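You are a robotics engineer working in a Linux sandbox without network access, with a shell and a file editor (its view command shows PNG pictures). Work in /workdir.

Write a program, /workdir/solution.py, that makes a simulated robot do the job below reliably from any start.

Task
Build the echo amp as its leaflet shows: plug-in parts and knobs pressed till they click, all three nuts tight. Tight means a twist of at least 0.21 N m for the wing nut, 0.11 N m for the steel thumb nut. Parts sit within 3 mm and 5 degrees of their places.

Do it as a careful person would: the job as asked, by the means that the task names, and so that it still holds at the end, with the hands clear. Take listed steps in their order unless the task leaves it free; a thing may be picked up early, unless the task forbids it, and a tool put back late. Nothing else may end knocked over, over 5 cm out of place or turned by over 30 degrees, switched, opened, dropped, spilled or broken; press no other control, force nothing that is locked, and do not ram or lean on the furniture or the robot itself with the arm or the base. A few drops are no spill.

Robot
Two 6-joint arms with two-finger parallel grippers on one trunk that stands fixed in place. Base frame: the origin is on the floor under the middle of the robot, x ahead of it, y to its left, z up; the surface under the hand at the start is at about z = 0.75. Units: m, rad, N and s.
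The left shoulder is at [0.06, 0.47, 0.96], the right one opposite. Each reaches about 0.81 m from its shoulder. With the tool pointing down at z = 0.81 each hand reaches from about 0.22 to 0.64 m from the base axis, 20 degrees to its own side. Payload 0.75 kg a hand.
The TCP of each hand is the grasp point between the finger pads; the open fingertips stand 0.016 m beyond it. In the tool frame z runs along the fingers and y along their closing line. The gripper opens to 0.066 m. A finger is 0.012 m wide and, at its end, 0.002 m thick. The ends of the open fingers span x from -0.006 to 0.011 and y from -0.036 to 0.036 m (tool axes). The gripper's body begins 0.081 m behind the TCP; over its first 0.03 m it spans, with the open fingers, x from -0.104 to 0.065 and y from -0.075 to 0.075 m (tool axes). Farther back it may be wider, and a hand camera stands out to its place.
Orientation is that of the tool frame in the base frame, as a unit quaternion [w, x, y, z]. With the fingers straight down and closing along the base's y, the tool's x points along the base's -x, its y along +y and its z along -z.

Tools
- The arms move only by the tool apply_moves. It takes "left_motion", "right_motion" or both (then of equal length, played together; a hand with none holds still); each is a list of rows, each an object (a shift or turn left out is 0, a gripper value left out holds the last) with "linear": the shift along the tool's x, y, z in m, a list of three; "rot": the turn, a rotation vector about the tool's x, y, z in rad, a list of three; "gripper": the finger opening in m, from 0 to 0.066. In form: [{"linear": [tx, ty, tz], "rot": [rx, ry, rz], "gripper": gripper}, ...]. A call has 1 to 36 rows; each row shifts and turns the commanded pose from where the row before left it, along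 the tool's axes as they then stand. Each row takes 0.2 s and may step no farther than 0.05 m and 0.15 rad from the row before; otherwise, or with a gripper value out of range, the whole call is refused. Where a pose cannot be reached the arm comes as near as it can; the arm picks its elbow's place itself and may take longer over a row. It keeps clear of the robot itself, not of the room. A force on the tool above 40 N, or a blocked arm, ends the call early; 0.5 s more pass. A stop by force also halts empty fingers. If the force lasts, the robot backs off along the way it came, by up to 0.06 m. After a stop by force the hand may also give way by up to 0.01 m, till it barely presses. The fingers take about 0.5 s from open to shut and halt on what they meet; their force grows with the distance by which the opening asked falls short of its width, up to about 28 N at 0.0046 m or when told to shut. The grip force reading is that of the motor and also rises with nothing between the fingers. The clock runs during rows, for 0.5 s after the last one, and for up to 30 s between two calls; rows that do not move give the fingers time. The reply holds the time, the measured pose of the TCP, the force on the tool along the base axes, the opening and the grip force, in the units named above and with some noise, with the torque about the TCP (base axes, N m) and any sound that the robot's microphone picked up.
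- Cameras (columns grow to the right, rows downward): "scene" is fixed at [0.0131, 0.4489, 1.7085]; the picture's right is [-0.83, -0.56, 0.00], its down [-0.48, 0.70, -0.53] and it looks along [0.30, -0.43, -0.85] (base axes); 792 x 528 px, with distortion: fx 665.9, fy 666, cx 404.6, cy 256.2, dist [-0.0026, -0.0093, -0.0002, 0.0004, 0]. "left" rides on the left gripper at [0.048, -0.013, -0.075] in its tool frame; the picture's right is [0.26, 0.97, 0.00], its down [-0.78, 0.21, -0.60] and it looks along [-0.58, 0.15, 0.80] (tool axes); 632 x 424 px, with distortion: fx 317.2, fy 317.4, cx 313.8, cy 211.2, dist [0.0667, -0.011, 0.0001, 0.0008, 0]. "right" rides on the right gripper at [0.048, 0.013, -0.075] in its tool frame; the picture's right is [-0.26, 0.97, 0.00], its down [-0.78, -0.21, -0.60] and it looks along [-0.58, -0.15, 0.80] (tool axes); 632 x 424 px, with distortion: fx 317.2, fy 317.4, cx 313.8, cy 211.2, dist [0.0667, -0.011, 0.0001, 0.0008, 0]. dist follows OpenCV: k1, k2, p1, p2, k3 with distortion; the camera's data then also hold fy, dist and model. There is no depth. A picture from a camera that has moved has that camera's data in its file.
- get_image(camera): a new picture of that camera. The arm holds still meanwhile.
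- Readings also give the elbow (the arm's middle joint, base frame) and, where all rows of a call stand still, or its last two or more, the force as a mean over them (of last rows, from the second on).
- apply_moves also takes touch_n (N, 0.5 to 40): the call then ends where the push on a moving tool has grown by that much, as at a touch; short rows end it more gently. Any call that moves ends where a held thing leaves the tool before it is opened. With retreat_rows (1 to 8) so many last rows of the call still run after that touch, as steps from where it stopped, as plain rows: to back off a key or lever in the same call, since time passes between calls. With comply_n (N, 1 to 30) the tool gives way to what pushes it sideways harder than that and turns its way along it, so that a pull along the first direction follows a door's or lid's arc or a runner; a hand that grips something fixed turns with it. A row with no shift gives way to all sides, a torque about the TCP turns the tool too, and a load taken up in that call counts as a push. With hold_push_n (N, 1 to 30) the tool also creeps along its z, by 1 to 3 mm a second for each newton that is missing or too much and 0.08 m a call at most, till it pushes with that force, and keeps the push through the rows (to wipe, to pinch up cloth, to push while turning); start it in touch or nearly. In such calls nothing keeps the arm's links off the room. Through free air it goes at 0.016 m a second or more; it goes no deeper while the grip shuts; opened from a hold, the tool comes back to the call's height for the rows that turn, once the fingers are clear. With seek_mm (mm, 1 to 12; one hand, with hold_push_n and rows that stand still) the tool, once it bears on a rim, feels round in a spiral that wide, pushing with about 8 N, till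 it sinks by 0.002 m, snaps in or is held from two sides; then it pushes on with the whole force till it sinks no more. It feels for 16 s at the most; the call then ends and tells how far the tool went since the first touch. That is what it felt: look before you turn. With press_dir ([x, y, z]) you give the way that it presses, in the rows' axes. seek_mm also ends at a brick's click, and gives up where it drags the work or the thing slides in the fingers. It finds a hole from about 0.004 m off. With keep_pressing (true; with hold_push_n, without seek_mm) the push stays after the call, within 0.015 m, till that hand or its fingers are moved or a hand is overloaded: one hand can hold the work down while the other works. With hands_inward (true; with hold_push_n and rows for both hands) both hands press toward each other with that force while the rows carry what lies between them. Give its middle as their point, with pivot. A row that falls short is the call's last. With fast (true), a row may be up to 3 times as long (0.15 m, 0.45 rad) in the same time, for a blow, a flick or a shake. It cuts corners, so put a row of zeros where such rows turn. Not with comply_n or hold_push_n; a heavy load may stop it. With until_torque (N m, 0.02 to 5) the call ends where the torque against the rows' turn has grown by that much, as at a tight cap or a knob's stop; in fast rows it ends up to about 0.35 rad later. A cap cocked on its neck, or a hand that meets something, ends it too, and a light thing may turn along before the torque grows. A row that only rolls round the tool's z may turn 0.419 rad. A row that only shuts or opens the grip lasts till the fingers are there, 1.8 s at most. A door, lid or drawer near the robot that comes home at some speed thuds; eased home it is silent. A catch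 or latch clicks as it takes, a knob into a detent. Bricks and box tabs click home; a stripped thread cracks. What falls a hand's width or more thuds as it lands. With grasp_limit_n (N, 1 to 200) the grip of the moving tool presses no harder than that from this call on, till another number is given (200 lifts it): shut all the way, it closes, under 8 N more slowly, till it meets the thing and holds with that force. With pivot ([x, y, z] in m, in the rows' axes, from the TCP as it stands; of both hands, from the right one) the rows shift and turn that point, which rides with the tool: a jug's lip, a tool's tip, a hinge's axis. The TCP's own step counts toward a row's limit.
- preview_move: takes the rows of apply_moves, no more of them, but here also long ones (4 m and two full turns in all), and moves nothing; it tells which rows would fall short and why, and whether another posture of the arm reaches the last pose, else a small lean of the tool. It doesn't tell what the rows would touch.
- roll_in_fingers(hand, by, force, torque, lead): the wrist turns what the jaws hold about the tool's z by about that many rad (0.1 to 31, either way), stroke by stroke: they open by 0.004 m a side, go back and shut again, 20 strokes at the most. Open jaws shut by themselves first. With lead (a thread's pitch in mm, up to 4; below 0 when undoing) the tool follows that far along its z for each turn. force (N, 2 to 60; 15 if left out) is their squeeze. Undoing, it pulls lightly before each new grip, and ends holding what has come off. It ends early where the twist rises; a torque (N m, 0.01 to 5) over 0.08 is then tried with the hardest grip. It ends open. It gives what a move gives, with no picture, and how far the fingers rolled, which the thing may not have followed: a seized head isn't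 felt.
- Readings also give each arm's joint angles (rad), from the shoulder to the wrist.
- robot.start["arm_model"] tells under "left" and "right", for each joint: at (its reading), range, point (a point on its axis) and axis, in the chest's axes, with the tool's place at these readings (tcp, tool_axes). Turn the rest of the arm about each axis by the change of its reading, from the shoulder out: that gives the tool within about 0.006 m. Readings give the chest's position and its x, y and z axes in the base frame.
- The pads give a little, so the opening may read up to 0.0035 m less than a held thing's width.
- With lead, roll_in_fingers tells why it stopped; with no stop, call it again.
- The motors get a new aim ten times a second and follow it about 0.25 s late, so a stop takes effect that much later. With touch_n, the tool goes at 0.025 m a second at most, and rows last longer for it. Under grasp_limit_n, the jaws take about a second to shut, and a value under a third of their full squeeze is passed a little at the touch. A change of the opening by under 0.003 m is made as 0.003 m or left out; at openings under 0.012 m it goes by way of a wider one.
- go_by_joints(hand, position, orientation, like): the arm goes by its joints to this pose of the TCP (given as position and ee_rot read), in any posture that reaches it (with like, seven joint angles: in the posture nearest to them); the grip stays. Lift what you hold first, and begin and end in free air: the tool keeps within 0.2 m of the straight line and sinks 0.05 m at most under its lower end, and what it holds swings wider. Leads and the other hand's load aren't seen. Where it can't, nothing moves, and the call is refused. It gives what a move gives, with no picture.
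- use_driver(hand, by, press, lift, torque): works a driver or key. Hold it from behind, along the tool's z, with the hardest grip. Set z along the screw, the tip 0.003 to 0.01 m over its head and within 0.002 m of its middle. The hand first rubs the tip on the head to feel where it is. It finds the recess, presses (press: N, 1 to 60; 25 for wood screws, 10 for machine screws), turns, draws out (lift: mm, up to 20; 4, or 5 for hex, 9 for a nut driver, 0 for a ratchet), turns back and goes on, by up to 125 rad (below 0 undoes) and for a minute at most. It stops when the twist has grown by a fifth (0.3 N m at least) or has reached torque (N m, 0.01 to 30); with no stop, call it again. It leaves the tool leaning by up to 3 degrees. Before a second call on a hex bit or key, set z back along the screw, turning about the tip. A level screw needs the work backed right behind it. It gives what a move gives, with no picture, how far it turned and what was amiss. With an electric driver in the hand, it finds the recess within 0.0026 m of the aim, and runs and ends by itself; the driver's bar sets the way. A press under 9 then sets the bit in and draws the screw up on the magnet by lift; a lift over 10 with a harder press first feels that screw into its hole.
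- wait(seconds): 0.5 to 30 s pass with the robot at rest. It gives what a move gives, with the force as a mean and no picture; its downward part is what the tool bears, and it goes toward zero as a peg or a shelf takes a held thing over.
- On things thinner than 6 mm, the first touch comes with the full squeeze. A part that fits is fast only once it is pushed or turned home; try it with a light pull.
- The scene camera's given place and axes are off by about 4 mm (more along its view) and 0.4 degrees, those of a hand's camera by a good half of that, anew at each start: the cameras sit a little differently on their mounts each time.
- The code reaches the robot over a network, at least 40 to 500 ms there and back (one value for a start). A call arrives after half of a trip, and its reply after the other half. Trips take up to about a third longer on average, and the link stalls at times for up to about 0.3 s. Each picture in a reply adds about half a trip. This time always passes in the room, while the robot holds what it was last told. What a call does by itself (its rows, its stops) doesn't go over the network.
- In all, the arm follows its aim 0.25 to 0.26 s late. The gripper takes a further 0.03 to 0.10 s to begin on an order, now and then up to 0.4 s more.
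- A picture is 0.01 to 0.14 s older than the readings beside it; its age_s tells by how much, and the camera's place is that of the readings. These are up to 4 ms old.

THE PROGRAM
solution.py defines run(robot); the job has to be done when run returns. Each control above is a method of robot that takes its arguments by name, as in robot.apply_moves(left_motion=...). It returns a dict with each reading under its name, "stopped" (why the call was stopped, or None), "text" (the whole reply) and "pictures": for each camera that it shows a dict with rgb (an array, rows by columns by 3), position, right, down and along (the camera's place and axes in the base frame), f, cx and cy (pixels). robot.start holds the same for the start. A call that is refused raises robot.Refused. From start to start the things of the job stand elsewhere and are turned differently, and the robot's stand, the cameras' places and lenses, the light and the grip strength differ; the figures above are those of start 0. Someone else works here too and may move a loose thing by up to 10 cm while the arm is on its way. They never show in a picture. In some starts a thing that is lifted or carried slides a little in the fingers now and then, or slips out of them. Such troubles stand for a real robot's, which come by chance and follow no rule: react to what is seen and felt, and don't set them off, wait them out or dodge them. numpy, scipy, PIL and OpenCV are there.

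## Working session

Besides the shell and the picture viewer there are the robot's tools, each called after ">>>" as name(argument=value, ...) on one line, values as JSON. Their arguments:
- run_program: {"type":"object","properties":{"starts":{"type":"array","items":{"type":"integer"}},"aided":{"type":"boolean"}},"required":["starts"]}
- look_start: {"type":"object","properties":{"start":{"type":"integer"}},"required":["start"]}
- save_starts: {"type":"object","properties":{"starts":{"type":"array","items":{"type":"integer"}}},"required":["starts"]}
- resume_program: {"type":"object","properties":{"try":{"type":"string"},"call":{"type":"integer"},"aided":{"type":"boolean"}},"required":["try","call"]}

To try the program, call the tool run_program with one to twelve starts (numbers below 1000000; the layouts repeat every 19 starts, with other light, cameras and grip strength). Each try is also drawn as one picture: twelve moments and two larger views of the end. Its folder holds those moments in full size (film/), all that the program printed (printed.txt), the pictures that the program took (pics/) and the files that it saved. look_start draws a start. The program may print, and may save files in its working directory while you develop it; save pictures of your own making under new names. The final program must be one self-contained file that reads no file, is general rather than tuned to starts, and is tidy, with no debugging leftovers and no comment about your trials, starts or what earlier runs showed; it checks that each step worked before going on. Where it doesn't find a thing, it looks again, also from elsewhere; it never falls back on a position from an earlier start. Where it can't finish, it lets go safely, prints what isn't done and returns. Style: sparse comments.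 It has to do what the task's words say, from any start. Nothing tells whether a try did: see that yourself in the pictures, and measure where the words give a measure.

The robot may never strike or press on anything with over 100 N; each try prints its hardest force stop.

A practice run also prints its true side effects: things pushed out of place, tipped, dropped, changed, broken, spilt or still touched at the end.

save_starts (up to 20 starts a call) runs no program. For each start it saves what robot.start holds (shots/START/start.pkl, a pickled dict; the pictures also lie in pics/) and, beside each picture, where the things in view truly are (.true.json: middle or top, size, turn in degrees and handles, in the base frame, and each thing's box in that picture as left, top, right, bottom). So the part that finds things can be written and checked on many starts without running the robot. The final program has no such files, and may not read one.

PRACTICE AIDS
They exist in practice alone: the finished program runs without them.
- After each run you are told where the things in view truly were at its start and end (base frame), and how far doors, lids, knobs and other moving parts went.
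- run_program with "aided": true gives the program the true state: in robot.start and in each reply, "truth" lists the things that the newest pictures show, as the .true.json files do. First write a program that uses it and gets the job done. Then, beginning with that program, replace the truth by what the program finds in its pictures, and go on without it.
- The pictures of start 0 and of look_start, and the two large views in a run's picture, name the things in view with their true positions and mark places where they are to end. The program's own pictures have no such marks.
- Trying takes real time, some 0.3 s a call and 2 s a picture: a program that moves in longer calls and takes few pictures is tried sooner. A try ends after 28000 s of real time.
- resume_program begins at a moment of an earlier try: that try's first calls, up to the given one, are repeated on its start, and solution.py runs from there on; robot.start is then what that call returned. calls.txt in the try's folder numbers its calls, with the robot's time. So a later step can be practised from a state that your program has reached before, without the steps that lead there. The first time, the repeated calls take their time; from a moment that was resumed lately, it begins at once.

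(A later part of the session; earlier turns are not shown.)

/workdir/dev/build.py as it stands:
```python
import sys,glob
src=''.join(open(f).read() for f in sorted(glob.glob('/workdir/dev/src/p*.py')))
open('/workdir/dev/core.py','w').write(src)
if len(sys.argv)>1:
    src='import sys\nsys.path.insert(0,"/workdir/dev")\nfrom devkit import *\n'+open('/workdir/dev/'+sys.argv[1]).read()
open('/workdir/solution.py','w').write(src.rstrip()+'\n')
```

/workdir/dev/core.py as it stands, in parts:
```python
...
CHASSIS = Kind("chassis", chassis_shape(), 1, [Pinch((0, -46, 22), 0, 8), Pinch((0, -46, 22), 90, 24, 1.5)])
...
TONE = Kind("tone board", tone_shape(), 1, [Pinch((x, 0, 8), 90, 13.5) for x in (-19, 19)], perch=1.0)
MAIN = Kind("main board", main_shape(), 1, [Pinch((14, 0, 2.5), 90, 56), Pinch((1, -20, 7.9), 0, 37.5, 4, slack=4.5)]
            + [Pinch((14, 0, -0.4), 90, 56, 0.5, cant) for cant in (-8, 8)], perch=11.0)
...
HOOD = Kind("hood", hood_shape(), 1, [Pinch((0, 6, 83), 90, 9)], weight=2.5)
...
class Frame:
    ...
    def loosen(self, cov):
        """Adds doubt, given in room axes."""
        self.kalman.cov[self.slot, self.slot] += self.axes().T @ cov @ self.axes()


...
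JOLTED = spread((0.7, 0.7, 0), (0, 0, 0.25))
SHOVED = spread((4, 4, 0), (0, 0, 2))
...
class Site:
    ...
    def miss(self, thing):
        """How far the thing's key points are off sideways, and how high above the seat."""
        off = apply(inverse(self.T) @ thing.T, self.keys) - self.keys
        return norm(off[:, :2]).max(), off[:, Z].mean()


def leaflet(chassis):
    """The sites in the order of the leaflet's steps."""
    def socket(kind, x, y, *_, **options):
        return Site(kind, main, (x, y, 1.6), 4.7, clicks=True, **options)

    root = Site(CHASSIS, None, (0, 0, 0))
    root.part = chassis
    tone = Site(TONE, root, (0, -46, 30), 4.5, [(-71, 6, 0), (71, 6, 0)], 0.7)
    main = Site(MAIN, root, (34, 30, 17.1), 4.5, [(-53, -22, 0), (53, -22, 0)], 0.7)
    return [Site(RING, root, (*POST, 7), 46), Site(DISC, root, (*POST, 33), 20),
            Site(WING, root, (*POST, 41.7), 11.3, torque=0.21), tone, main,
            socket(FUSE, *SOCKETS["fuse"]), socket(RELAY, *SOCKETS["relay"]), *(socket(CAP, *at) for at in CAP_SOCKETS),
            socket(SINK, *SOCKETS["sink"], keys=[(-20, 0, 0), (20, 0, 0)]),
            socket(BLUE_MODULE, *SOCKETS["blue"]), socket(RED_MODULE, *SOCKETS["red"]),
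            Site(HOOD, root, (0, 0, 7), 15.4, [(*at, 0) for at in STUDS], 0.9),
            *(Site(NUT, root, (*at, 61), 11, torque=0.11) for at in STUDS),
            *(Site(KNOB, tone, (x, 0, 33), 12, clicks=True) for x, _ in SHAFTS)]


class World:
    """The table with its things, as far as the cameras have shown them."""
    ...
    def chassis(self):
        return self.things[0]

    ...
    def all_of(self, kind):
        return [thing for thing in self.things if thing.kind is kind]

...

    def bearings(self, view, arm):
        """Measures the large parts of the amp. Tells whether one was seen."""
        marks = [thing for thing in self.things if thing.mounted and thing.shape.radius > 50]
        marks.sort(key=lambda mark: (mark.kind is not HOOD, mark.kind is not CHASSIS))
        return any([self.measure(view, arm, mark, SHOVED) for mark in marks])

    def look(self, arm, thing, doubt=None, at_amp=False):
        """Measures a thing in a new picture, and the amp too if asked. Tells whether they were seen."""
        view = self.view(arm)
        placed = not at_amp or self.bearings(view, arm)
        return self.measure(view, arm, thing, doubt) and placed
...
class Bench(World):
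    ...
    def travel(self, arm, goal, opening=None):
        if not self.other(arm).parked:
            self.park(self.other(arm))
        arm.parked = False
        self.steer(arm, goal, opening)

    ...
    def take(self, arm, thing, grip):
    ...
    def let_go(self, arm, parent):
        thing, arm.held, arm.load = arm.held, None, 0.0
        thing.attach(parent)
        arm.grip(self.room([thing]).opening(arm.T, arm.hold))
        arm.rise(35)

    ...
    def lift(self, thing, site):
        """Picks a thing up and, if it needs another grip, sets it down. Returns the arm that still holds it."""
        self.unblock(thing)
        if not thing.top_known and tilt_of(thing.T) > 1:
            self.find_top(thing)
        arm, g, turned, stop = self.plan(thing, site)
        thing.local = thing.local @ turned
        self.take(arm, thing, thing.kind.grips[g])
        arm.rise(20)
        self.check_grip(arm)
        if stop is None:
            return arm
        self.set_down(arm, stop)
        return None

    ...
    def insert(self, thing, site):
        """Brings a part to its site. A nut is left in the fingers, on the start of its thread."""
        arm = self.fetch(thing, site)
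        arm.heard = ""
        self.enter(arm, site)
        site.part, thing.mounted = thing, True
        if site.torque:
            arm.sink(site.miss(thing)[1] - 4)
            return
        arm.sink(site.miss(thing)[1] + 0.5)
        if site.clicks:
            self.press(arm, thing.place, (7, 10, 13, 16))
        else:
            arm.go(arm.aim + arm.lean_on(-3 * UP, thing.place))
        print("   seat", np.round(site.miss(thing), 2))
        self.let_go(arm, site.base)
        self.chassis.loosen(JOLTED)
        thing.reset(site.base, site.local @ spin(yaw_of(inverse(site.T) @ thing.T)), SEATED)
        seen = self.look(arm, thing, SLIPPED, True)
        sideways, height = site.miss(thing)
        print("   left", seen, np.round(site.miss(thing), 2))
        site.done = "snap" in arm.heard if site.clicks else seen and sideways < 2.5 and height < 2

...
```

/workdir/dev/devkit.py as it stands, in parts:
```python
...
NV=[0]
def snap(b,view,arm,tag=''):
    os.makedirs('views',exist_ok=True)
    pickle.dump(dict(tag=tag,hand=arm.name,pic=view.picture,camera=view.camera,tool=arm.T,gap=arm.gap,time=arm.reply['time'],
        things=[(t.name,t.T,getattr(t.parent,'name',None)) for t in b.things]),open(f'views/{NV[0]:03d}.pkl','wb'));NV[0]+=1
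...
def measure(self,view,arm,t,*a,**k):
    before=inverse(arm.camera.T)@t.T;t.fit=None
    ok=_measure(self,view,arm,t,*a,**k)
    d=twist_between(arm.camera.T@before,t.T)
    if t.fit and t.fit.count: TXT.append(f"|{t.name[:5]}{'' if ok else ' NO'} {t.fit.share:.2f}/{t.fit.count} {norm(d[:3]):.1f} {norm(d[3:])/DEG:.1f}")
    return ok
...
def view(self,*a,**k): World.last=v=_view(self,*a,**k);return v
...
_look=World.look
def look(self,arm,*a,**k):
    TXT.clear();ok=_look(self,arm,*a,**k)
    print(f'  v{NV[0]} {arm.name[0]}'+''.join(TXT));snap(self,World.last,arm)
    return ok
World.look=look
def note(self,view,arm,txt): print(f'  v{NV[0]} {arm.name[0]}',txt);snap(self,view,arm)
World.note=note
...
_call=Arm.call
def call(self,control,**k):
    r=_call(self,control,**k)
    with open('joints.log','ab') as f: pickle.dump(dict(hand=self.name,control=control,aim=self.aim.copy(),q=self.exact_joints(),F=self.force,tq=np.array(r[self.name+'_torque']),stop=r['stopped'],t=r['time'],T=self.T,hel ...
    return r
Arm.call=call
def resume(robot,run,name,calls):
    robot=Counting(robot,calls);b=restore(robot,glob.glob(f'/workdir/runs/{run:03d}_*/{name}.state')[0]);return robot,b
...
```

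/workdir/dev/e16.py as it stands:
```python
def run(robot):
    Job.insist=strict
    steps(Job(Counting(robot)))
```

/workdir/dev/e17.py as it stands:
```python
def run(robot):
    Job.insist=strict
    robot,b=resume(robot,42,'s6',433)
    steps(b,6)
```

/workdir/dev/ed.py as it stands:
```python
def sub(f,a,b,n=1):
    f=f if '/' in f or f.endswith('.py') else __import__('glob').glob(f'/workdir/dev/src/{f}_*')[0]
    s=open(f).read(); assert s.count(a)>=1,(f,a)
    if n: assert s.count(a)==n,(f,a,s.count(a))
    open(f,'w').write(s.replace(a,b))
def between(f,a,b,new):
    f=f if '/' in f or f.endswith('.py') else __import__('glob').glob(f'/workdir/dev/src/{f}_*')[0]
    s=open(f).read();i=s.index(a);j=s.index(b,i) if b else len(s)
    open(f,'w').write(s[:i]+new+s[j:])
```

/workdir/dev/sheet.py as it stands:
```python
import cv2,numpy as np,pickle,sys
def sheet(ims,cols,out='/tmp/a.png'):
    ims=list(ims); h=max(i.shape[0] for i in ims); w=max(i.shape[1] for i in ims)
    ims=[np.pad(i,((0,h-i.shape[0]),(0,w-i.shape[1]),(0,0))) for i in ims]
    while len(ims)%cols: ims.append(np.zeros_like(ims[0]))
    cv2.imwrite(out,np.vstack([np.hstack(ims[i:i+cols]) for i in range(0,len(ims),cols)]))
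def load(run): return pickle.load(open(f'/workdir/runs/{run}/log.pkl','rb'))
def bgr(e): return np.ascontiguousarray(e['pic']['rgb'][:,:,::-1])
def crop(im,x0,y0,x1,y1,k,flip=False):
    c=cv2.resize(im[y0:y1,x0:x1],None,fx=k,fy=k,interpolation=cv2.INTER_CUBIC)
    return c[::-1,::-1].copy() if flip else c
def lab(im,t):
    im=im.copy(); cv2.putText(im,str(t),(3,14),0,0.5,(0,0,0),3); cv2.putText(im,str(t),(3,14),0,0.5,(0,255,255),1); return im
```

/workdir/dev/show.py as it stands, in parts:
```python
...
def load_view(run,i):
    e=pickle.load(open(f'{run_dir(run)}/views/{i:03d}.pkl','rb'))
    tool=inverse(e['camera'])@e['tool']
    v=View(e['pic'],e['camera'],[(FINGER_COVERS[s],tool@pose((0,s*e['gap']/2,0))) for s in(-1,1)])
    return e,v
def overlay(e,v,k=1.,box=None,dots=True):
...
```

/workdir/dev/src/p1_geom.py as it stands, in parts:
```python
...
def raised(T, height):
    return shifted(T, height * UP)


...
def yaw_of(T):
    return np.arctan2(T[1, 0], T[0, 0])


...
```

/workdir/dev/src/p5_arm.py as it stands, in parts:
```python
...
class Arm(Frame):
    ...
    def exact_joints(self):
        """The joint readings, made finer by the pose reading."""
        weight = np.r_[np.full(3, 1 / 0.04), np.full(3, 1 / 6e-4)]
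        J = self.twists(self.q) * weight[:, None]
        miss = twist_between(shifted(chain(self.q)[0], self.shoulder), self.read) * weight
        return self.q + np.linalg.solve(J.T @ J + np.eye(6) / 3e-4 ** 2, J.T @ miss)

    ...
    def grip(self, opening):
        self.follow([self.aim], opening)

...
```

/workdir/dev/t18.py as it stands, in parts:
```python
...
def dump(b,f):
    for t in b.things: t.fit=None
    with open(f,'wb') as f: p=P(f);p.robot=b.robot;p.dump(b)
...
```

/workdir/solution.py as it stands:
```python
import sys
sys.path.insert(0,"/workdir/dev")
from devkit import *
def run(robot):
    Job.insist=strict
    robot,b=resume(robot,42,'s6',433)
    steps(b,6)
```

```bash
cd /workdir/dev; python3 - <<'E'
s=open('devkit.py').read()
a=s.index("def call(self,control,**k):");b=s.index("Arm.call=call")
s=s[:a]+'''def call(self,control,**k):
    try: _call(self,control,**k)
    finally:
        r=self.reply
        with open('joints.log','ab') as f: pickle.dump(dict(hand=self.name,control=control,aim=self.aim.copy(),q=self.exact_joints(),F=self.force,tq=np.array(r[self.name+'_torque']),stop=r['stopped'],t=r['time'],T=self.T,held=getattr(self.held,'name',None),gap=self.gap),f)
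'''+s[b:]
open('devkit.py','w').write(s)
E
python3 build.py e17.py; cat ed.py show.py jl.py
```

```text
def sub(f,a,b,n=1):
    f=f if '/' in f or f.endswith('.py') else __import__('glob').glob(f'/workdir/dev/src/{f}_*')[0]
    s=open(f).read(); assert s.count(a)>=1,(f,a)
    if n: assert s.count(a)==n,(f,a,s.count(a))
    open(f,'w').write(s.replace(a,b))
def between(f,a,b,new):
    f=f if '/' in f or f.endswith('.py') else __import__('glob').glob(f'/workdir/dev/src/{f}_*')[0]
    s=open(f).read();i=s.index(a);j=s.index(b,i) if b else len(s)
    open(f,'w').write(s[:i]+new+s[j:])
import sys;sys.path.insert(0,'/workdir/dev')
from devkit import *
from sheet import sheet,lab
def run_dir(n): return sorted(glob.glob(f'/workdir/runs/{int(n):03d}_*'))[0] if str(n).isdigit() else glob.glob(f'/workdir/runs/{n}*')[0]
def load_view(run,i):
    e=pickle.load(open(f'{run_dir(run)}/views/{i:03d}.pkl','rb'))
    tool=inverse(e['camera'])@e['tool']
    v=View(e['pic'],e['camera'],[(FINGER_COVERS[s],tool@pose((0,s*e['gap']/2,0))) for s in(-1,1)])
    return e,v
def overlay(e,v,k=1.,box=None,dots=True):
    im=cv2.resize(np.clip(v.image,0,255).astype(np.uint8)[:,:,::-1],None,fx=k,fy=k,interpolation=cv2.INTER_CUBIC).copy()
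    bodies=[(KINDS[n].shape,T) for n,T,_ in e['things']]
    if dots:
        for i,(s,T) in enumerate(bodies):
            if not v.shows(apply(T,s.middle),s.radius): continue
            l,t,sure=v.edges(s,T,bodies[:i]+bodies[i+1:],3000)
            if len(l):
                for p in v.project(apply(T,l)): cv2.circle(im,tuple(((p+.5)*k-.5).round().astype(int)),1 if k>2.9 else 0,(255,0,255),-1)
        for s in(-1,1):
            for p in v.project(apply(e['tool']@pose((0,s*e['gap']/2,0)),FINGERS[s].edges[:,:3])): cv2.circle(im,tuple(((p+.5)*k-.5).round().astype(int)),0,(255,255,0),-1)
    if box is not None: im=im[int(box[1]*k):int(box[3]*k),int(box[0]*k):int(box[2]*k)]
    return im[::-1,::-1].copy()
if __name__=='__main__':
    a=sys.argv[1:];run=a[0];mode=a[1];ids=[int(x) for x in a[2:]]
    k,box,cols={'f':(.78,None,3),'F':(1.18,None,2),'c':(2,(190,30,440,250),3),'C':(3,(190,30,440,250),2),'s':(1.5,(190,30,440,250),4)}[mode[0]]
    sheet([lab(overlay(*load_view(run,i),k,box,'n' not in mode),i) for i in ids],cols)
import sys;sys.path.insert(0,'/workdir/dev')
from show import *
def jlog(run):
    out=[]
    with open(run_dir(run)+'/joints.log','rb') as f:
        while True:
            try: out.append(pickle.load(f))
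            except EOFError: return out
if __name__=='__main__':
    L=jlog(sys.argv[1]);a,b=float(sys.argv[2]),float(sys.argv[3])
    for e in L:
        if a<=e['t']<=b: print(e['t'],e['hand'][0],e['control'][:2],apply(e['T'],PINCH).round(1),'tilt',round(180-tilt_of(e['T'])/DEG),'gap',round(e['gap'],1),'F',e['F'].round(),'lag',((e['aim']-e['q'])*1e3).round().astype(int),e['held'] or '',e['stop'] or '')
```

>>> resume_program(try="042_start0", call=433)

```text
start 0: the program ran to its end; ended at 577 s after 34 calls; force stops 0; side effects: none; picture: runs/046_start0/film.png
truly, at the start (base frame, m): amplifier chassis middle [0.466, -0.03, 0.786], turned -88.0 degrees; ring transformer middle [0.346, 0.15, 0.763], turned -51.0 degrees; clamp disc middle [0.307, -0.032, 0.754], turned -39.0 degrees; main board middle [0.513, -0.228, 0.764], turned -90.0 degrees; tone board middle [0.512, -0.314, 0.772], turned 0.0 degrees; amplifier hood middle [0.488, 0.214, 0.795], turned 89.0 degrees; wing nut middle [0.394, 0.392, 0.757], turned -120.0 degrees; capacitor middle [0.454, -0.504, 0.758], turned 93.0 degrees; capacitor middle [0.373, -0.202, 0.758], turned 28.0 degrees; heat sink middle [0.578, -0.266, 0.757], turned -21.0 degrees; relay middle [0.313, -0.348, 0.758], turned 6.0 degrees; blue player module middle [0.311, -0.207, 0.769], turned -108.0 degrees; red radio module middle [0.297, -0.25, 0.769], turned -108.0 degrees; flat fuse middle [0.597, -0.384, 0.753], turned 28.0 degrees; steel thumb nut middle [0.325, -0.513, 0.755], turned -107.0 degrees; steel thumb nut middle [0.387, -0.346, 0.755], turned -18.0 degrees
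truly, at the end (base frame, m): amplifier chassis middle [0.328, 0.0, 0.786], turned -89.0 degrees; ring transformer middle [0.357, 0.063, 0.77], turned -33.0 degrees; clamp disc middle [0.358, 0.062, 0.787], turned 125.0 degrees; main board middle [0.359, -0.033, 0.77], turned -89.0 degrees; tone board middle [0.282, -0.001, 0.802], turned -89.0 degrees; amplifier hood middle [0.488, 0.214, 0.795], turned 89.0 degrees; wing nut middle [0.357, 0.063, 0.798], turned -155.0 degrees; capacitor middle [0.454, -0.504, 0.758], turned 93.0 degrees; capacitor middle [0.373, -0.202, 0.758], turned 28.0 degrees; heat sink middle [0.578, -0.266, 0.757], turned -21.0 degrees; relay middle [0.313, -0.348, 0.758], turned 6.0 degrees; blue player module middle [0.311, -0.207, 0.769], turned -108.0 degrees; red radio module middle [0.297, -0.25, 0.769], turned -108.0 degrees; flat fuse middle [0.597, -0.384, 0.753], turned 28.0 degrees; steel thumb nut middle [0.325, -0.513, 0.755], turned -107.0 degrees; steel thumb nut middle [0.387, -0.346, 0.755], turned -18.0 degrees
===== 6 main board
PLAN main board right grip 52 56.0 tilt 8 at [ 514. -231.  761.] stop None cost 7.4 0.7s
  v0 r|main  0.83/579 0.2 0.1
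  v1 r|main  0.80/558 0.2 0.1
  v2 r|main  0.74/515 1.1 0.7
  v3 r|chass NO 0.34/14 0.0 0.0|tone  0.78/103 0.6 0.0|main  0.76/535 0.0 0.1
  v4 r|chass 0.61/33 0.2 0.0|tone  0.89/35 0.1 0.0|main  0.76/538 0.0 0.0
   enter 0 2 [0.96 8.62] [1.46 8.41]
  v5 r|chass 0.82/64 2.9 0.5|tone  0.78/31 0.2 0.0|main  0.76/534 0.2 0.7
   enter 1 2 [0.99 6.64] [0.74 1.25]
   seat [0.67 1.05]
  v6 r|chass 0.87/201 0.1 0.0|main  0.82/582 0.6 0.2|tone  0.81/117 2.2 0.3|main  0.82/579 2.8 0.4
   left True [3.16 0.46]
FAIL Failed('the main board is not home') fill:2111 < strict:133 < steps:128
SAVED fail call 467 t 576.7
```

```bash
cd /workdir/dev; python3 jl.py 46 540 600; python3 show.py 46 F 2 4 5 6
```

```text
546.0 r ap [ 515.5 -247.4  798.9] tilt 9 gap 31.9 F [3. 1. 4.] lag [  5 -12   1  -3   2   7]  
547.5 r ap [ 515.7 -248.1  798.6] tilt 9 gap 66.0 F [-3. -2. -1.] lag [  5 -13   0   2   3   3]  
548.7 r go [ 518.2 -242.9  799.8] tilt 11 gap 66.0 F [1. 0. 2.] lag [  3 -12  -2 -11  -7   9]  
549.6 r go [ 515.8 -245.3  775.8] tilt 9 gap 66.0 F [2. 1. 5.] lag [ 0 -2 -2  2  0 -2]  
550.9 r go [ 513.6 -244.2  775.5] tilt 10 gap 66.0 F [-1. -0. -4.] lag [  1 -26  -9  -9   0   8]  
551.9 r go [ 513.3 -245.5  760.6] tilt 8 gap 66.0 F [-4. -2.  5.] lag [-1 -3 -5  4 -6 -2]  
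553.5 r ap [ 514.7 -244.9  760. ] tilt 8 gap 53.6 F [0. 1. 3.] lag [ 0 -5 -4  2  1 -1]  
554.4 r go [ 513.2 -245.6  777.6] tilt 8 gap 53.6 F [-0. -0. -7.] lag [  2 -37 -10  -3  -3   3] main board 
557.6 r ap [360.5 -53.  795.1] tilt 9 gap 53.6 F [2. 3. 3.] lag [-1 -6  3 -4 -6  6] main board 
559.0 r go [363.  -49.6 796.8] tilt 12 gap 53.6 F [0. 0. 2.] lag [  2 -16  -1  -8  -5   1] main board 
559.9 r go [362.1 -51.7 774.8] tilt 9 gap 53.6 F [1. 2. 3.] lag [-1 -4 -2  2 -3 -1] main board 
561.3 r go [361.9 -52.  785.9] tilt 12 gap 53.6 F [ 6. 10. -6.] lag [  2 -35  -4  -5   6   0] main board 
562.2 r go [361.6 -51.8 774.1] tilt 9 gap 53.6 F [0. 2. 4.] lag [-2 -5 -1  4  0 -3] main board 
563.2 r go [360.  -54.3 783.6] tilt 12 gap 53.6 F [ 4.  7. -7.] lag [  2 -38  -5  -8   1   4] main board 
564.1 r go [361.4 -52.7 774.9] tilt 9 gap 53.6 F [2. 2. 5.] lag [-2 -2 -3  5  2  0] main board 
565.0 r go [361.7 -52.3 774.7] tilt 9 gap 53.6 F [-4. -6. 18.] lag [ -2  14  -2   2 -14   5] main board 
566.0 r go [360.6 -54.1 784.3] tilt 12 gap 53.6 F [ 5.  8. -7.] lag [  3 -35  -8  -6   8   5] main board 
566.9 r go [359.5 -54.2 774.4] tilt 9 gap 53.6 F [-4. -5.  9.] lag [-5 -2 -3  8 -9 -5] main board 
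568.3 r go [359.6 -55.  780.2] tilt 12 gap 53.6 F [ 0.  0. -7.] lag [  4 -36 -19  -8   7   4] main board 
569.2 r go [359.6 -51.3 773.5] tilt 9 gap 53.6 F [-6. -8.  6.] lag [ -4   0 -10   3  -3   2] main board 
570.1 r go [360.1 -53.7 779.8] tilt 12 gap 53.6 F [ 0.  2. -7.] lag [  3 -41 -10 -11  -2   9] main board 
571.1 r go [361.9 -49.7 772.9] tilt 10 gap 53.6 F [0. 1. 2.] lag [-3 -4 -5  3  0 -3] main board 
572.0 r go [361.4 -49.6 767.4] tilt 9 gap 53.6 F [-0. -1.  7.] lag [-3 -1 -5  0 -2  3] main board 
572.9 r go [361.5 -49.6 767.3] tilt 9 gap 53.6 F [-2. -3. 11.] lag [-3  2 -5  0 -5  5] main board 
573.8 r go [361.5 -49.6 767.2] tilt 9 gap 53.6 F [ 0. -1. 14.] lag [-2  8  3  1 -2  7] main board 
575.7 r ap [363.6 -50.2 768.1] tilt 9 gap 63.5 F [-0. -2. -0.] lag [ 2  8  7 -1 -4  4]  
576.7 r go [362.5 -51.2 800.9] tilt 9 gap 63.5 F [-0. -0. -7.] lag [ -2 -34 -17   5   6  -6]  
```

View /tmp/a.png

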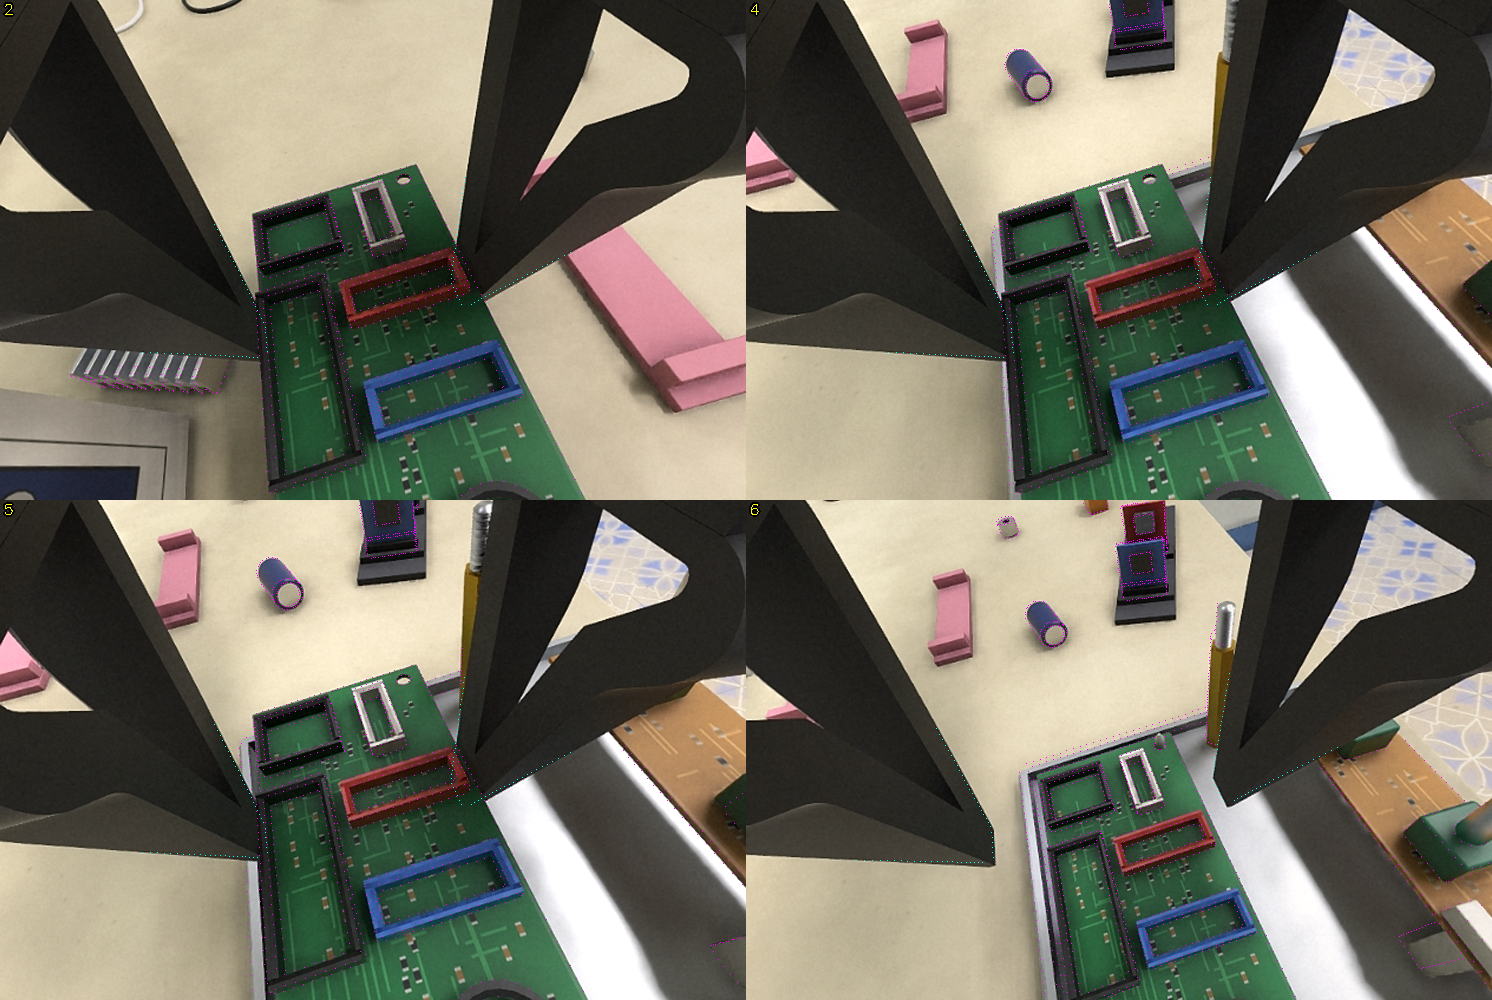

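```bash
cd /workdir/dev; cat > /tmp/q.py <<'E'
import sys;sys.path.insert(0,'/workdir/dev')
from show import *
for i in range(7):
    e,v=load_view(46,i)
    d={n:T for n,T,_ in e['things']}
    print(i,[(n[:4],d[n][:3,3].round(1),round(yaw_of(d[n])/DEG,1)) for n in('chassis','tone board','main board')])
E
python3 /tmp/q.py; ls /workdir/runs/046_start0; tail -3 /workdir/runs/042_start0/printed.txt | cut -c1-300; grep -n "enter\|seat\|left" /workdir/runs/042_start0/printed.txt
python3 - <<'E'
import sys;sys.path.insert(0,'/workdir/dev')
from show import *
sheet([lab(overlay(*load_view(46,6),4,(150,130,400,260)),6),lab(overlay(*load_view(46,5),4,(150,200,400,330)),5)],1)
E
```

```text
0 [('chas', array([329.5,  -5.2, 749.8]), -89.4), ('tone', array([283.1,  -4.4, 779.7]), -89.1), ('main', array([ 513.8, -231.3,  761. ]), -90.3)]
1 [('chas', array([329.5,  -5.2, 749.8]), -89.4), ('tone', array([283.1,  -4.4, 779.7]), -89.1), ('main', array([ 513.9, -231.3,  761. ]), -90.3)]
2 [('chas', array([329.5,  -5.2, 749.8]), -89.4), ('tone', array([283.1,  -4.4, 779.7]), -89.1), ('main', array([ 512.6, -231.5,  778.1]), -90.5)]
3 [('chas', array([329.5,  -5.1, 749.7]), -89.4), ('tone', array([283. ,  -4.2, 779.6]), -89.1), ('main', array([360. , -39. , 795.8]), -89.2)]
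4 [('chas', array([329.5,  -5.1, 749.8]), -89.4), ('tone', array([283. ,  -4.1, 779.7]), -89.1), ('main', array([361.5, -37.6, 774.8]), -89.4)]
5 [('chas', array([329.6,  -2.3, 749.8]), -88.9), ('tone', array([283. ,  -1.6, 779.7]), -88.6), ('main', array([358.9, -40. , 775. ]), -89.3)]
6 [('chas', array([329.5,  -4.7, 749.8]), -89.2), ('tone', array([282.9,  -3.8, 779.7]), -89.0), ('main', array([360.5, -35.2, 767.3]), -88.8)]
calls.txt
fail.state
film
film.png
joints.log
pics
printed.txt
solution.py
views
core.Failed: no way to bring the main board to its place

SAVED fail call 433 t 541.5
26:PLAN ring transformer left grip 0 56 tilt 0 at [348. 148. 750.] stop None cost 0.0 0.0s
32:   enter 0 1 [ 0.59 46.65] [ 1.81 40.71]
33:   seat [1.09 1.05]
35:   left True [0.74 0.02]
44:   enter 0 2 [ 0.4  23.08] [ 0.89 15.06]
45:   seat [0.77 0.26]
47:   left True [ 0.71 -0.  ]
50:PLAN wing nut left grip 0 13 tilt 0 at [397. 390. 750.] stop None cost 0.6 0.0s
56:   enter 0 1 [ 0.51 13.77] [1.27 8.42]
107:   enter 0 1 [0.85 8.88] [2.09 8.6 ]
109:   enter 1 0 [0.25 8.56] [2.7  0.94]
110:   seat [2.71 0.69]
112:   left True [1.57 0.22]
```

View /tmp/a.png

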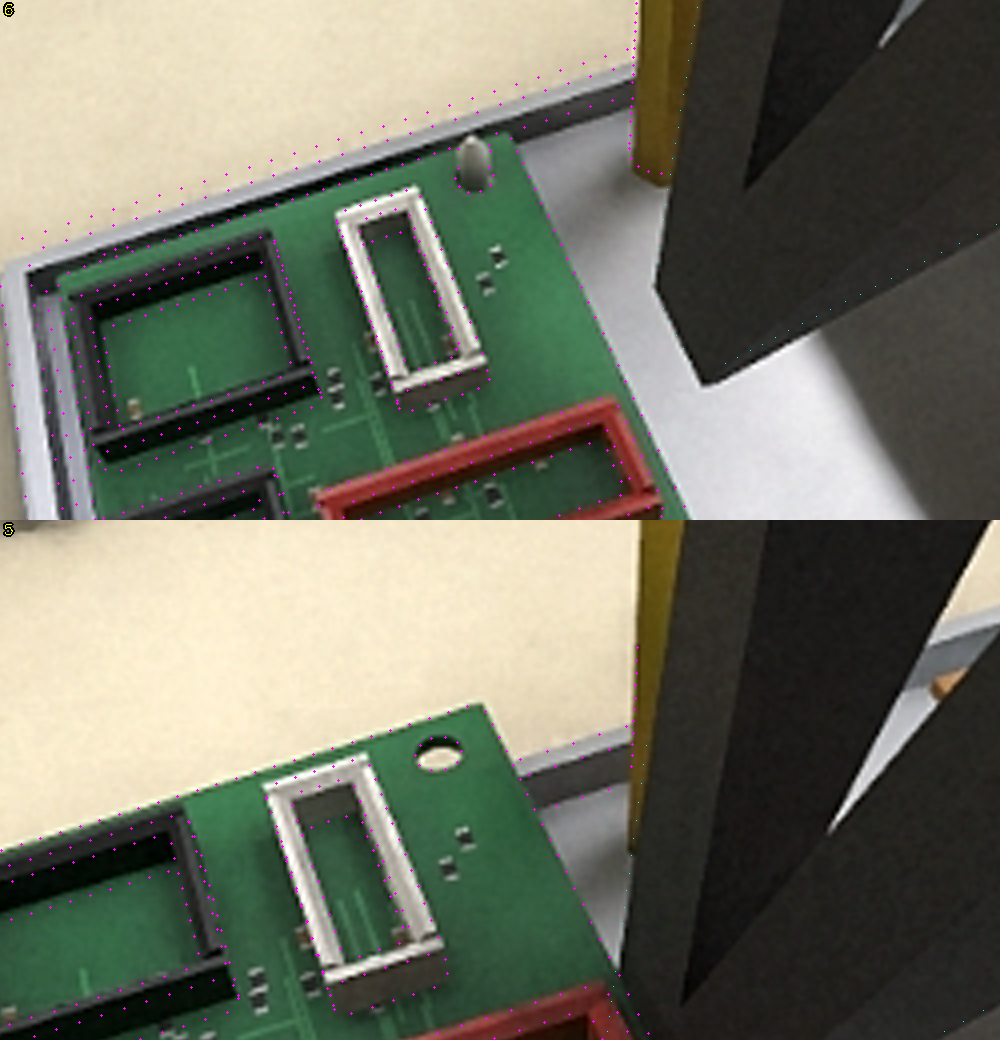

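```bash
cd /workdir/dev; sed -n 98,116p /workdir/runs/042_start0/printed.txt; ls /workdir/runs/042_start0/views | tail -1
```

```text
   stroke 13 [0. 0.] 0.108 [37.] 2
SAVED s5 call 401 t 504.5
===== 5 tone board
PLAN tone board right grip 0 13.5 tilt 0 at [ 513. -317.  750.] stop None cost 0.0 0.0s
  v58 r|tone  0.95/432 0.1mm 0.0
  v59 r|tone  0.95/446 0.3mm 0.0
  v60 r|tone  0.90/260 0.7mm 0.4
  v61 r|chass NO 0.49/67 0.0mm 0.0|tone  0.84/246 0.2mm 0.2
  v62 r|chass NO 0.51/65 0.0mm 0.0|tone  0.79/241 0.1mm 0.1
   enter 0 1 [0.85 8.88] [2.09 8.6 ]
  v63 r|chass 0.56/75 0.6mm 0.0|tone  0.83/252 0.2mm 0.5
   enter 1 0 [0.25 8.56] [2.7  0.94]
   seat [2.71 0.69]
  v64 r|chass 0.58/192 0.4mm 0.1|tone  0.91/440 1.5mm 0.2|tone  0.91/443 0.2mm 0.0
   left True [1.57 0.22]
SAVED s6 call 433 t 541.5
===== 6 main board
f.insert(sorted(spare, key=lambda thing: thing.place[Y])[sorted(places).index(site.T[Y, 3])], site)
    ~~~~~~~~~~~^^^^^^^^^^^^^^^^^^^^^^^^^^^^^^^^^^^^^^^^^^^^^^^^^^^^^^^^^^^^^^^^^^^^^^^^^^^^^^^^^^^^^^^^^^^
064.pkl
```

```bash
cd /workdir/dev; python3 show.py 42 F 57 61 62 64; sed -n 92,98p /workdir/runs/042_start0/printed.txt
```

```text
   stroke 11 [1.1 0.7] 0.108 [ 2.  1.  2. -3.  2. -2. -3.] 0
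  v54 l|chass NO 0.53/156 0.0mm 0.0|wing  NO 0.35/35 0.0mm 0.0
  v55 l|chass NO 0.32/118 0.0mm 0.0|wing  NO 0.48/51 0.0mm 0.0
   stroke 12 [0.  0.3] 0.108 [ 3. 11. 21. 22. 20. 32.] 1
  v56 l|chass NO 0.50/312 0.0mm 0.0|wing  NO 0.36/35 0.0mm 0.0
  v57 l|chass NO 0.46/306 0.0mm 0.0|wing  NO 0.29/27 0.0mm 0.0
   stroke 13 [0. 0.] 0.108 [37.] 2
```

View /tmp/a.png

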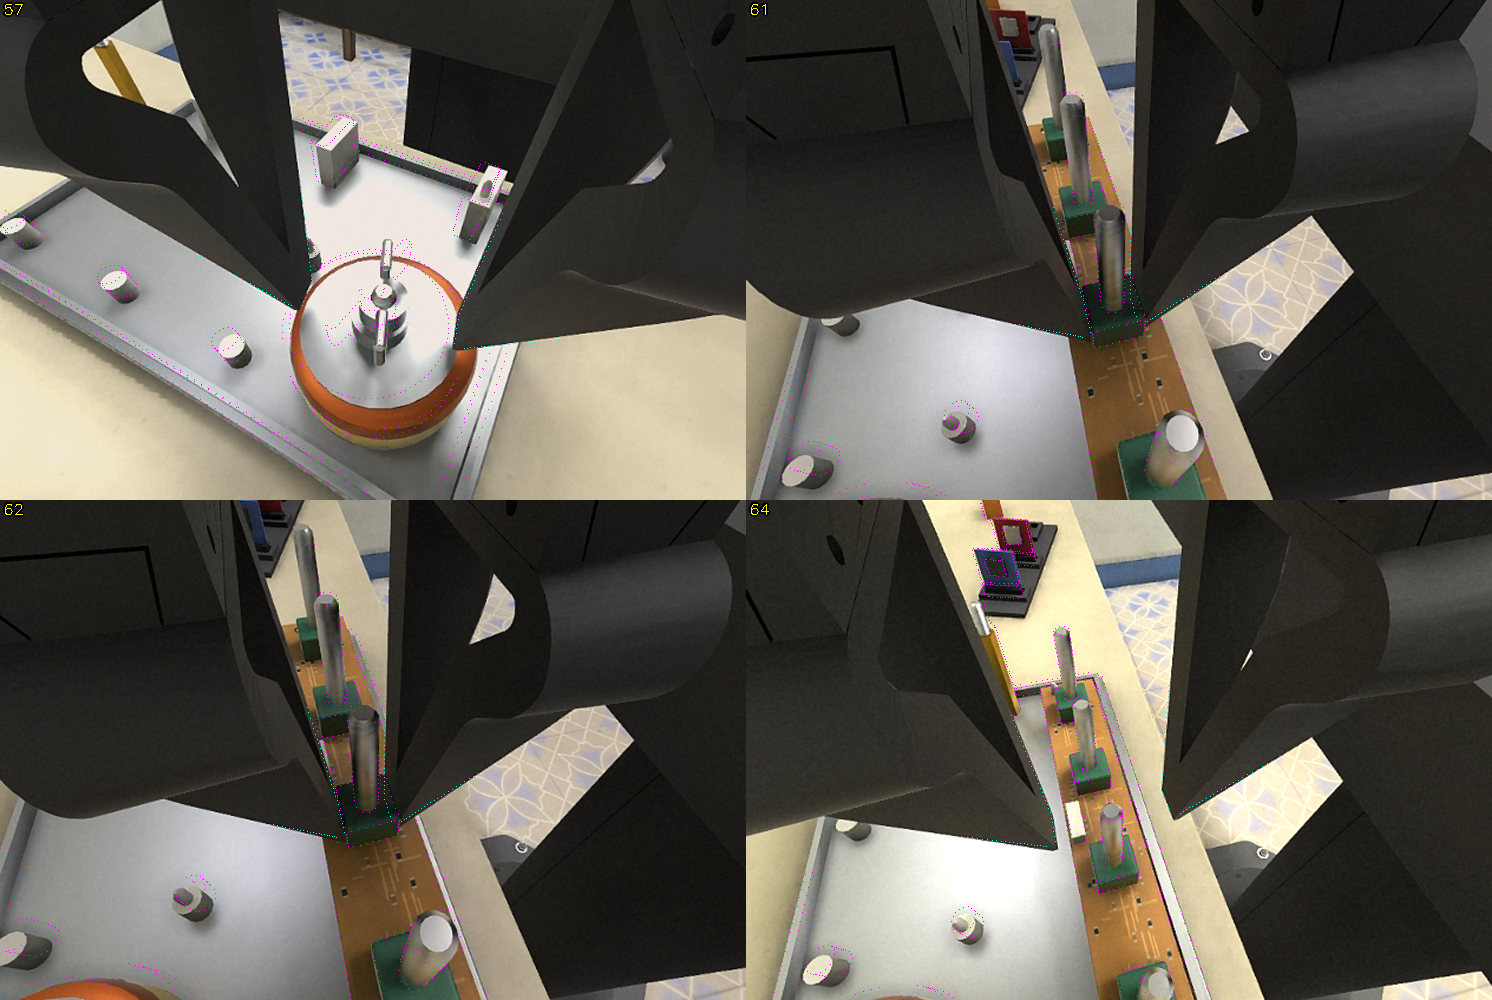

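```bash
cd /workdir/dev; python3 - <<'E'
from ed import *
sub('p8','(0, -46, 30), 4.5, [(-71, 6, 0), (71, 6, 0)], 0.7)','(0, -46, 30), 8.5, [(-71, 6, 0), (71, 6, 0)], 0.8)')
sub('p8','(34, 30, 17.1), 4.5, [(-53, -22, 0), (53, -22, 0)], 0.7)','(34, 30, 17.1), 8.5, [(-53, -22, 0), (53, -22, 0)], 0.8)')
between('p8','    def bearings(','    def look(','''    def bearings(self, view, arm):
        """Measures the large parts of the amp, which may have slid as a whole. Tells whether one was seen."""
        seen = False
        for kind in (HOOD, MAIN, CHASSIS, TONE):
            for mark in self.all_of(kind):
                if mark.mounted:
                    seen |= self.measure(view, arm, mark, None if seen or kind is TONE else SHOVED)
        return seen

''')
sub('p9','''        thing.local = thing.local @ turned
        self.take(arm, thing, thing.kind.grips[g])
''','''        thing.local, grip = thing.local @ turned, thing.kind.grips[g]
        if stop is None and thing.shape.radius > 50:
            self.travel(arm, raised(site.T @ grip.T, 45), 66)
            self.look(arm, self.chassis, SHOVED, True)
        self.take(arm, thing, grip)
''')
sub('p9','''        self.let_go(arm, site.base)
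        self.chassis.loosen(JOLTED)
''','''        self.chassis.loosen(JOLTED * (1 + site.miss(thing)[0] ** 2))
        self.let_go(arm, site.base)
''')
sub('p9','seen and sideways < 2.5 and height < 2','seen and sideways < 3 and height < 2')
sub('p9','''            self.look(arm, self.chassis, SHOVED, True)
''','''            self.bearings(self.view(arm), arm)
''')
s=open('devkit.py').read()
s=s.replace('''def note(self,view''','''_bear=World.bearings
def bearings(self,view,arm):
    import sys
    if sys._getframe(1).f_code.co_name!='lift': return _bear(self,view,arm)
    TXT.clear();ok=_bear(self,view,arm);print(f'  v{NV[0]} {arm.name[0]}'+''.join(TXT));snap(self,view,arm);return ok
World.bearings=bearings
def note(self,view''')
open('devkit.py','w').write(s)
E
python3 build.py e16.py
```

```text
(no output)
```

>>> run_program(starts=[0])

```text
start 0: the program ran to its end; ended at 1049 s after 848 calls; force stops 0; side effects: am radio is still touched; picture: runs/047_start0/film.png
truly, at the start (base frame, m): amplifier chassis middle [0.466, -0.03, 0.786], turned -88.0 degrees; ring transformer middle [0.346, 0.15, 0.763], turned -51.0 degrees; clamp disc middle [0.307, -0.032, 0.754], turned -39.0 degrees; main board middle [0.513, -0.228, 0.764], turned -90.0 degrees; tone board middle [0.512, -0.314, 0.772], turned 0.0 degrees; amplifier hood middle [0.488, 0.214, 0.795], turned 89.0 degrees; wing nut middle [0.394, 0.392, 0.757], turned -120.0 degrees; capacitor middle [0.454, -0.504, 0.758], turned 93.0 degrees; capacitor middle [0.373, -0.202, 0.758], turned 28.0 degrees; heat sink middle [0.578, -0.266, 0.757], turned -21.0 degrees; relay middle [0.313, -0.348, 0.758], turned 6.0 degrees; blue player module middle [0.311, -0.207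, 0.769], turned -108.0 degrees; red radio module middle [0.297, -0.25, 0.769], turned -108.0 degrees; flat fuse middle [0.597, -0.384, 0.753], turned 28.0 degrees; steel thumb nut middle [0.325, -0.513, 0.755], turned -107.0 degrees; steel thumb nut middle [0.387, -0.346, 0.755], turned -18.0 degrees
truly, at the end (base frame, m): amplifier chassis middle [0.317, 0.03, 0.786], turned -76.0 degrees; ring transformer middle [0.331, 0.097, 0.77], turned -27.0 degrees; clamp disc middle [0.332, 0.097, 0.787], turned 132.0 degrees; main board middle [0.355, 0.004, 0.77], turned -76.0 degrees; tone board middle [0.273, 0.018, 0.802], turned -76.0 degrees; amplifier hood middle [0.488, 0.214, 0.795], turned 89.0 degrees; wing nut middle [0.331, 0.097, 0.798], turned -159.0 degrees; capacitor middle [0.334, 0.04, 0.782], turned -124.0 degrees; capacitor middle [0.357, 0.046, 0.782], turned -168.0 degrees; heat sink middle [0.373, 0.006, 0.785], turned -75.0 degrees; relay middle [0.379, -0.033, 0.777], turned 104.0 degrees; blue player module middle [0.342, 0.013, 0.784], turned -75.0 degrees; red radio module middle [0.353, -0.009, 0.789], turned -74.0 degrees; flat fuse middle [0.355, -0.037, 0.777], turned 104.0 degrees; amplifier knob middle [0.514, 0.354, 0.758], turned -56.0 degrees; amplifier knob middle [0.6, 0.216, 0.758], turned -84.0 degrees
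s 0.75/44 0.1 0.0|tone  0.85/123 0.1 0.0|heat  0.94/376 0.3 0.4
   enter 0 1 [0.13 7.26] [0.5  1.06]
   press 7 [ 3.7  6.2 15.5] -0.2 
    #746 go t=953.1  ['heard: snap']
   press 10 [10.  14.7 18. ] -1.1 heard: snap
   seat [ 0.4  -0.19]
  v137 r|main  0.71/353 0.2 0.1|chass 0.88/85 0.2 0.1|tone  0.88/264 0.1 0.0|heat  0.98/384 0.3 0.3
   left True [ 0.4  -0.01]
SAVED s12 call 750 t 956.8
===== 12 blue module
PLAN blue module right grip 0 5 tilt 3 at [ 312. -209.  754.] stop None cost 0.0 0.0s
  v138 r|blue  0.73/135 0.5 0.3
  v139 r|blue  0.65/137 0.1 0.2
  v140 r|blue  0.72/83 0.3 1.1
  v141 r|main  0.79/423 0.2 0.0|chass 0.85/158 0.1 0.0|blue  0.82/91 0.9 1.4
  v142 r|main  0.77/341 0.1 0.0|chass 0.67/119 0.0 0.0|blue  0.74/86 0.6 0.3
   enter 0 0 [0.41 5.31] [0.63 0.69]
   press 7 [ 6.2 11.7 17.2] -0.3 
    #772 go t=980.0  ['heard: snap']
   press 10 [ 3.1  5.7 17.2] -1.2 heard: snap
   seat [ 0.72 -0.33]
  v143 r|main  0.80/462 0.5 0.0|chass 0.78/139 0.2 0.0|blue  0.75/122 0.2 0.1
   left True [0.18 0.01]
SAVED s13 call 776 t 983.6
===== 13 red module
PLAN red module right grip 0 5 tilt 2 at [ 297. -252.  754.] stop None cost 0.0 0.0s
  v144 r|red m 0.86/168 0.7 1.1
  v145 r|red m 0.81/167 0.2 0.3
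  v146 r|red m 0.75/96 0.8 1.1
  v147 r|main  0.81/361 0.2 0.0|chass 0.86/134 0.2 0.0|red m 0.88/105 0.3 0.6
  v148 r|main  0.72/287 0.2 0.0|chass 0.60/103 0.1 0.0|red m 0.76/96 0.3 0.3
   enter 0 1 [0.46 7.41] [0.38 4.11]
  v149 r|main  0.72/267 0.2 0.0|chass 0.65/110 0.1 0.0|red m 0.87/103 0.2 0.4
   enter 1 0 [0.5  7.61] [1.02 3.78]
  v150 r|main  0.76/291 0.7 0.0|chass 0.73/116 0.2 0.0|red m 0.84/105 2.3 1.8
   enter 2 1 [0.58 7.41] [0.57 3.98]
  v151 r|main  0.75/305 0.1 0.0|chass 0.81/139 0.2 0.0|red m 0.76/91 2.2 1.4
   enter 3 0 [0.64 9.56] [2.4  9.26]
  v152 r|main  0.75/268 0.4 0.0|chass 0.68/141 0.1 0.0|red m 0.78/90 0.6 1.3
   enter 4 2 [0.35 8.93] [2.17 9.16]
  v153 r|main  0.76/317 0.0 0.0|chass 0.73/137 0.1 0.0|red m 0.83/102 2.5 2.8
   enter 5 1 [0.71 7.96] [1.11 7.51]
  v154 r|main  0.72/259 0.1 0.0|chass 0.68/128 0.2 0.0|red m 0.85/101 0.6 0.6
   enter 6 1 [1.01 7.58] [2.22 7.14]
  v155 r|main  0.74/265 0.4 0.0|chass 0.65/114 0.1 0.0|red m 0.80/91 2.1 1.0
   enter 7 2 [0.74 9.55] [1.98 9.49]
  v156 r|main  0.75/319 0.4 0.0|chass 0.65/124 0.3 0.0|red m 0.75/86 0.1 0.2
   enter 8 2 [1.52 9.9 ] [4.42 9.74]
FAIL Failed('the red module does not go in') enter:1940 < insert:1957 < fill:2111 < strict:139 < steps:134
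SAVED fail call 848 t 1049.1
```

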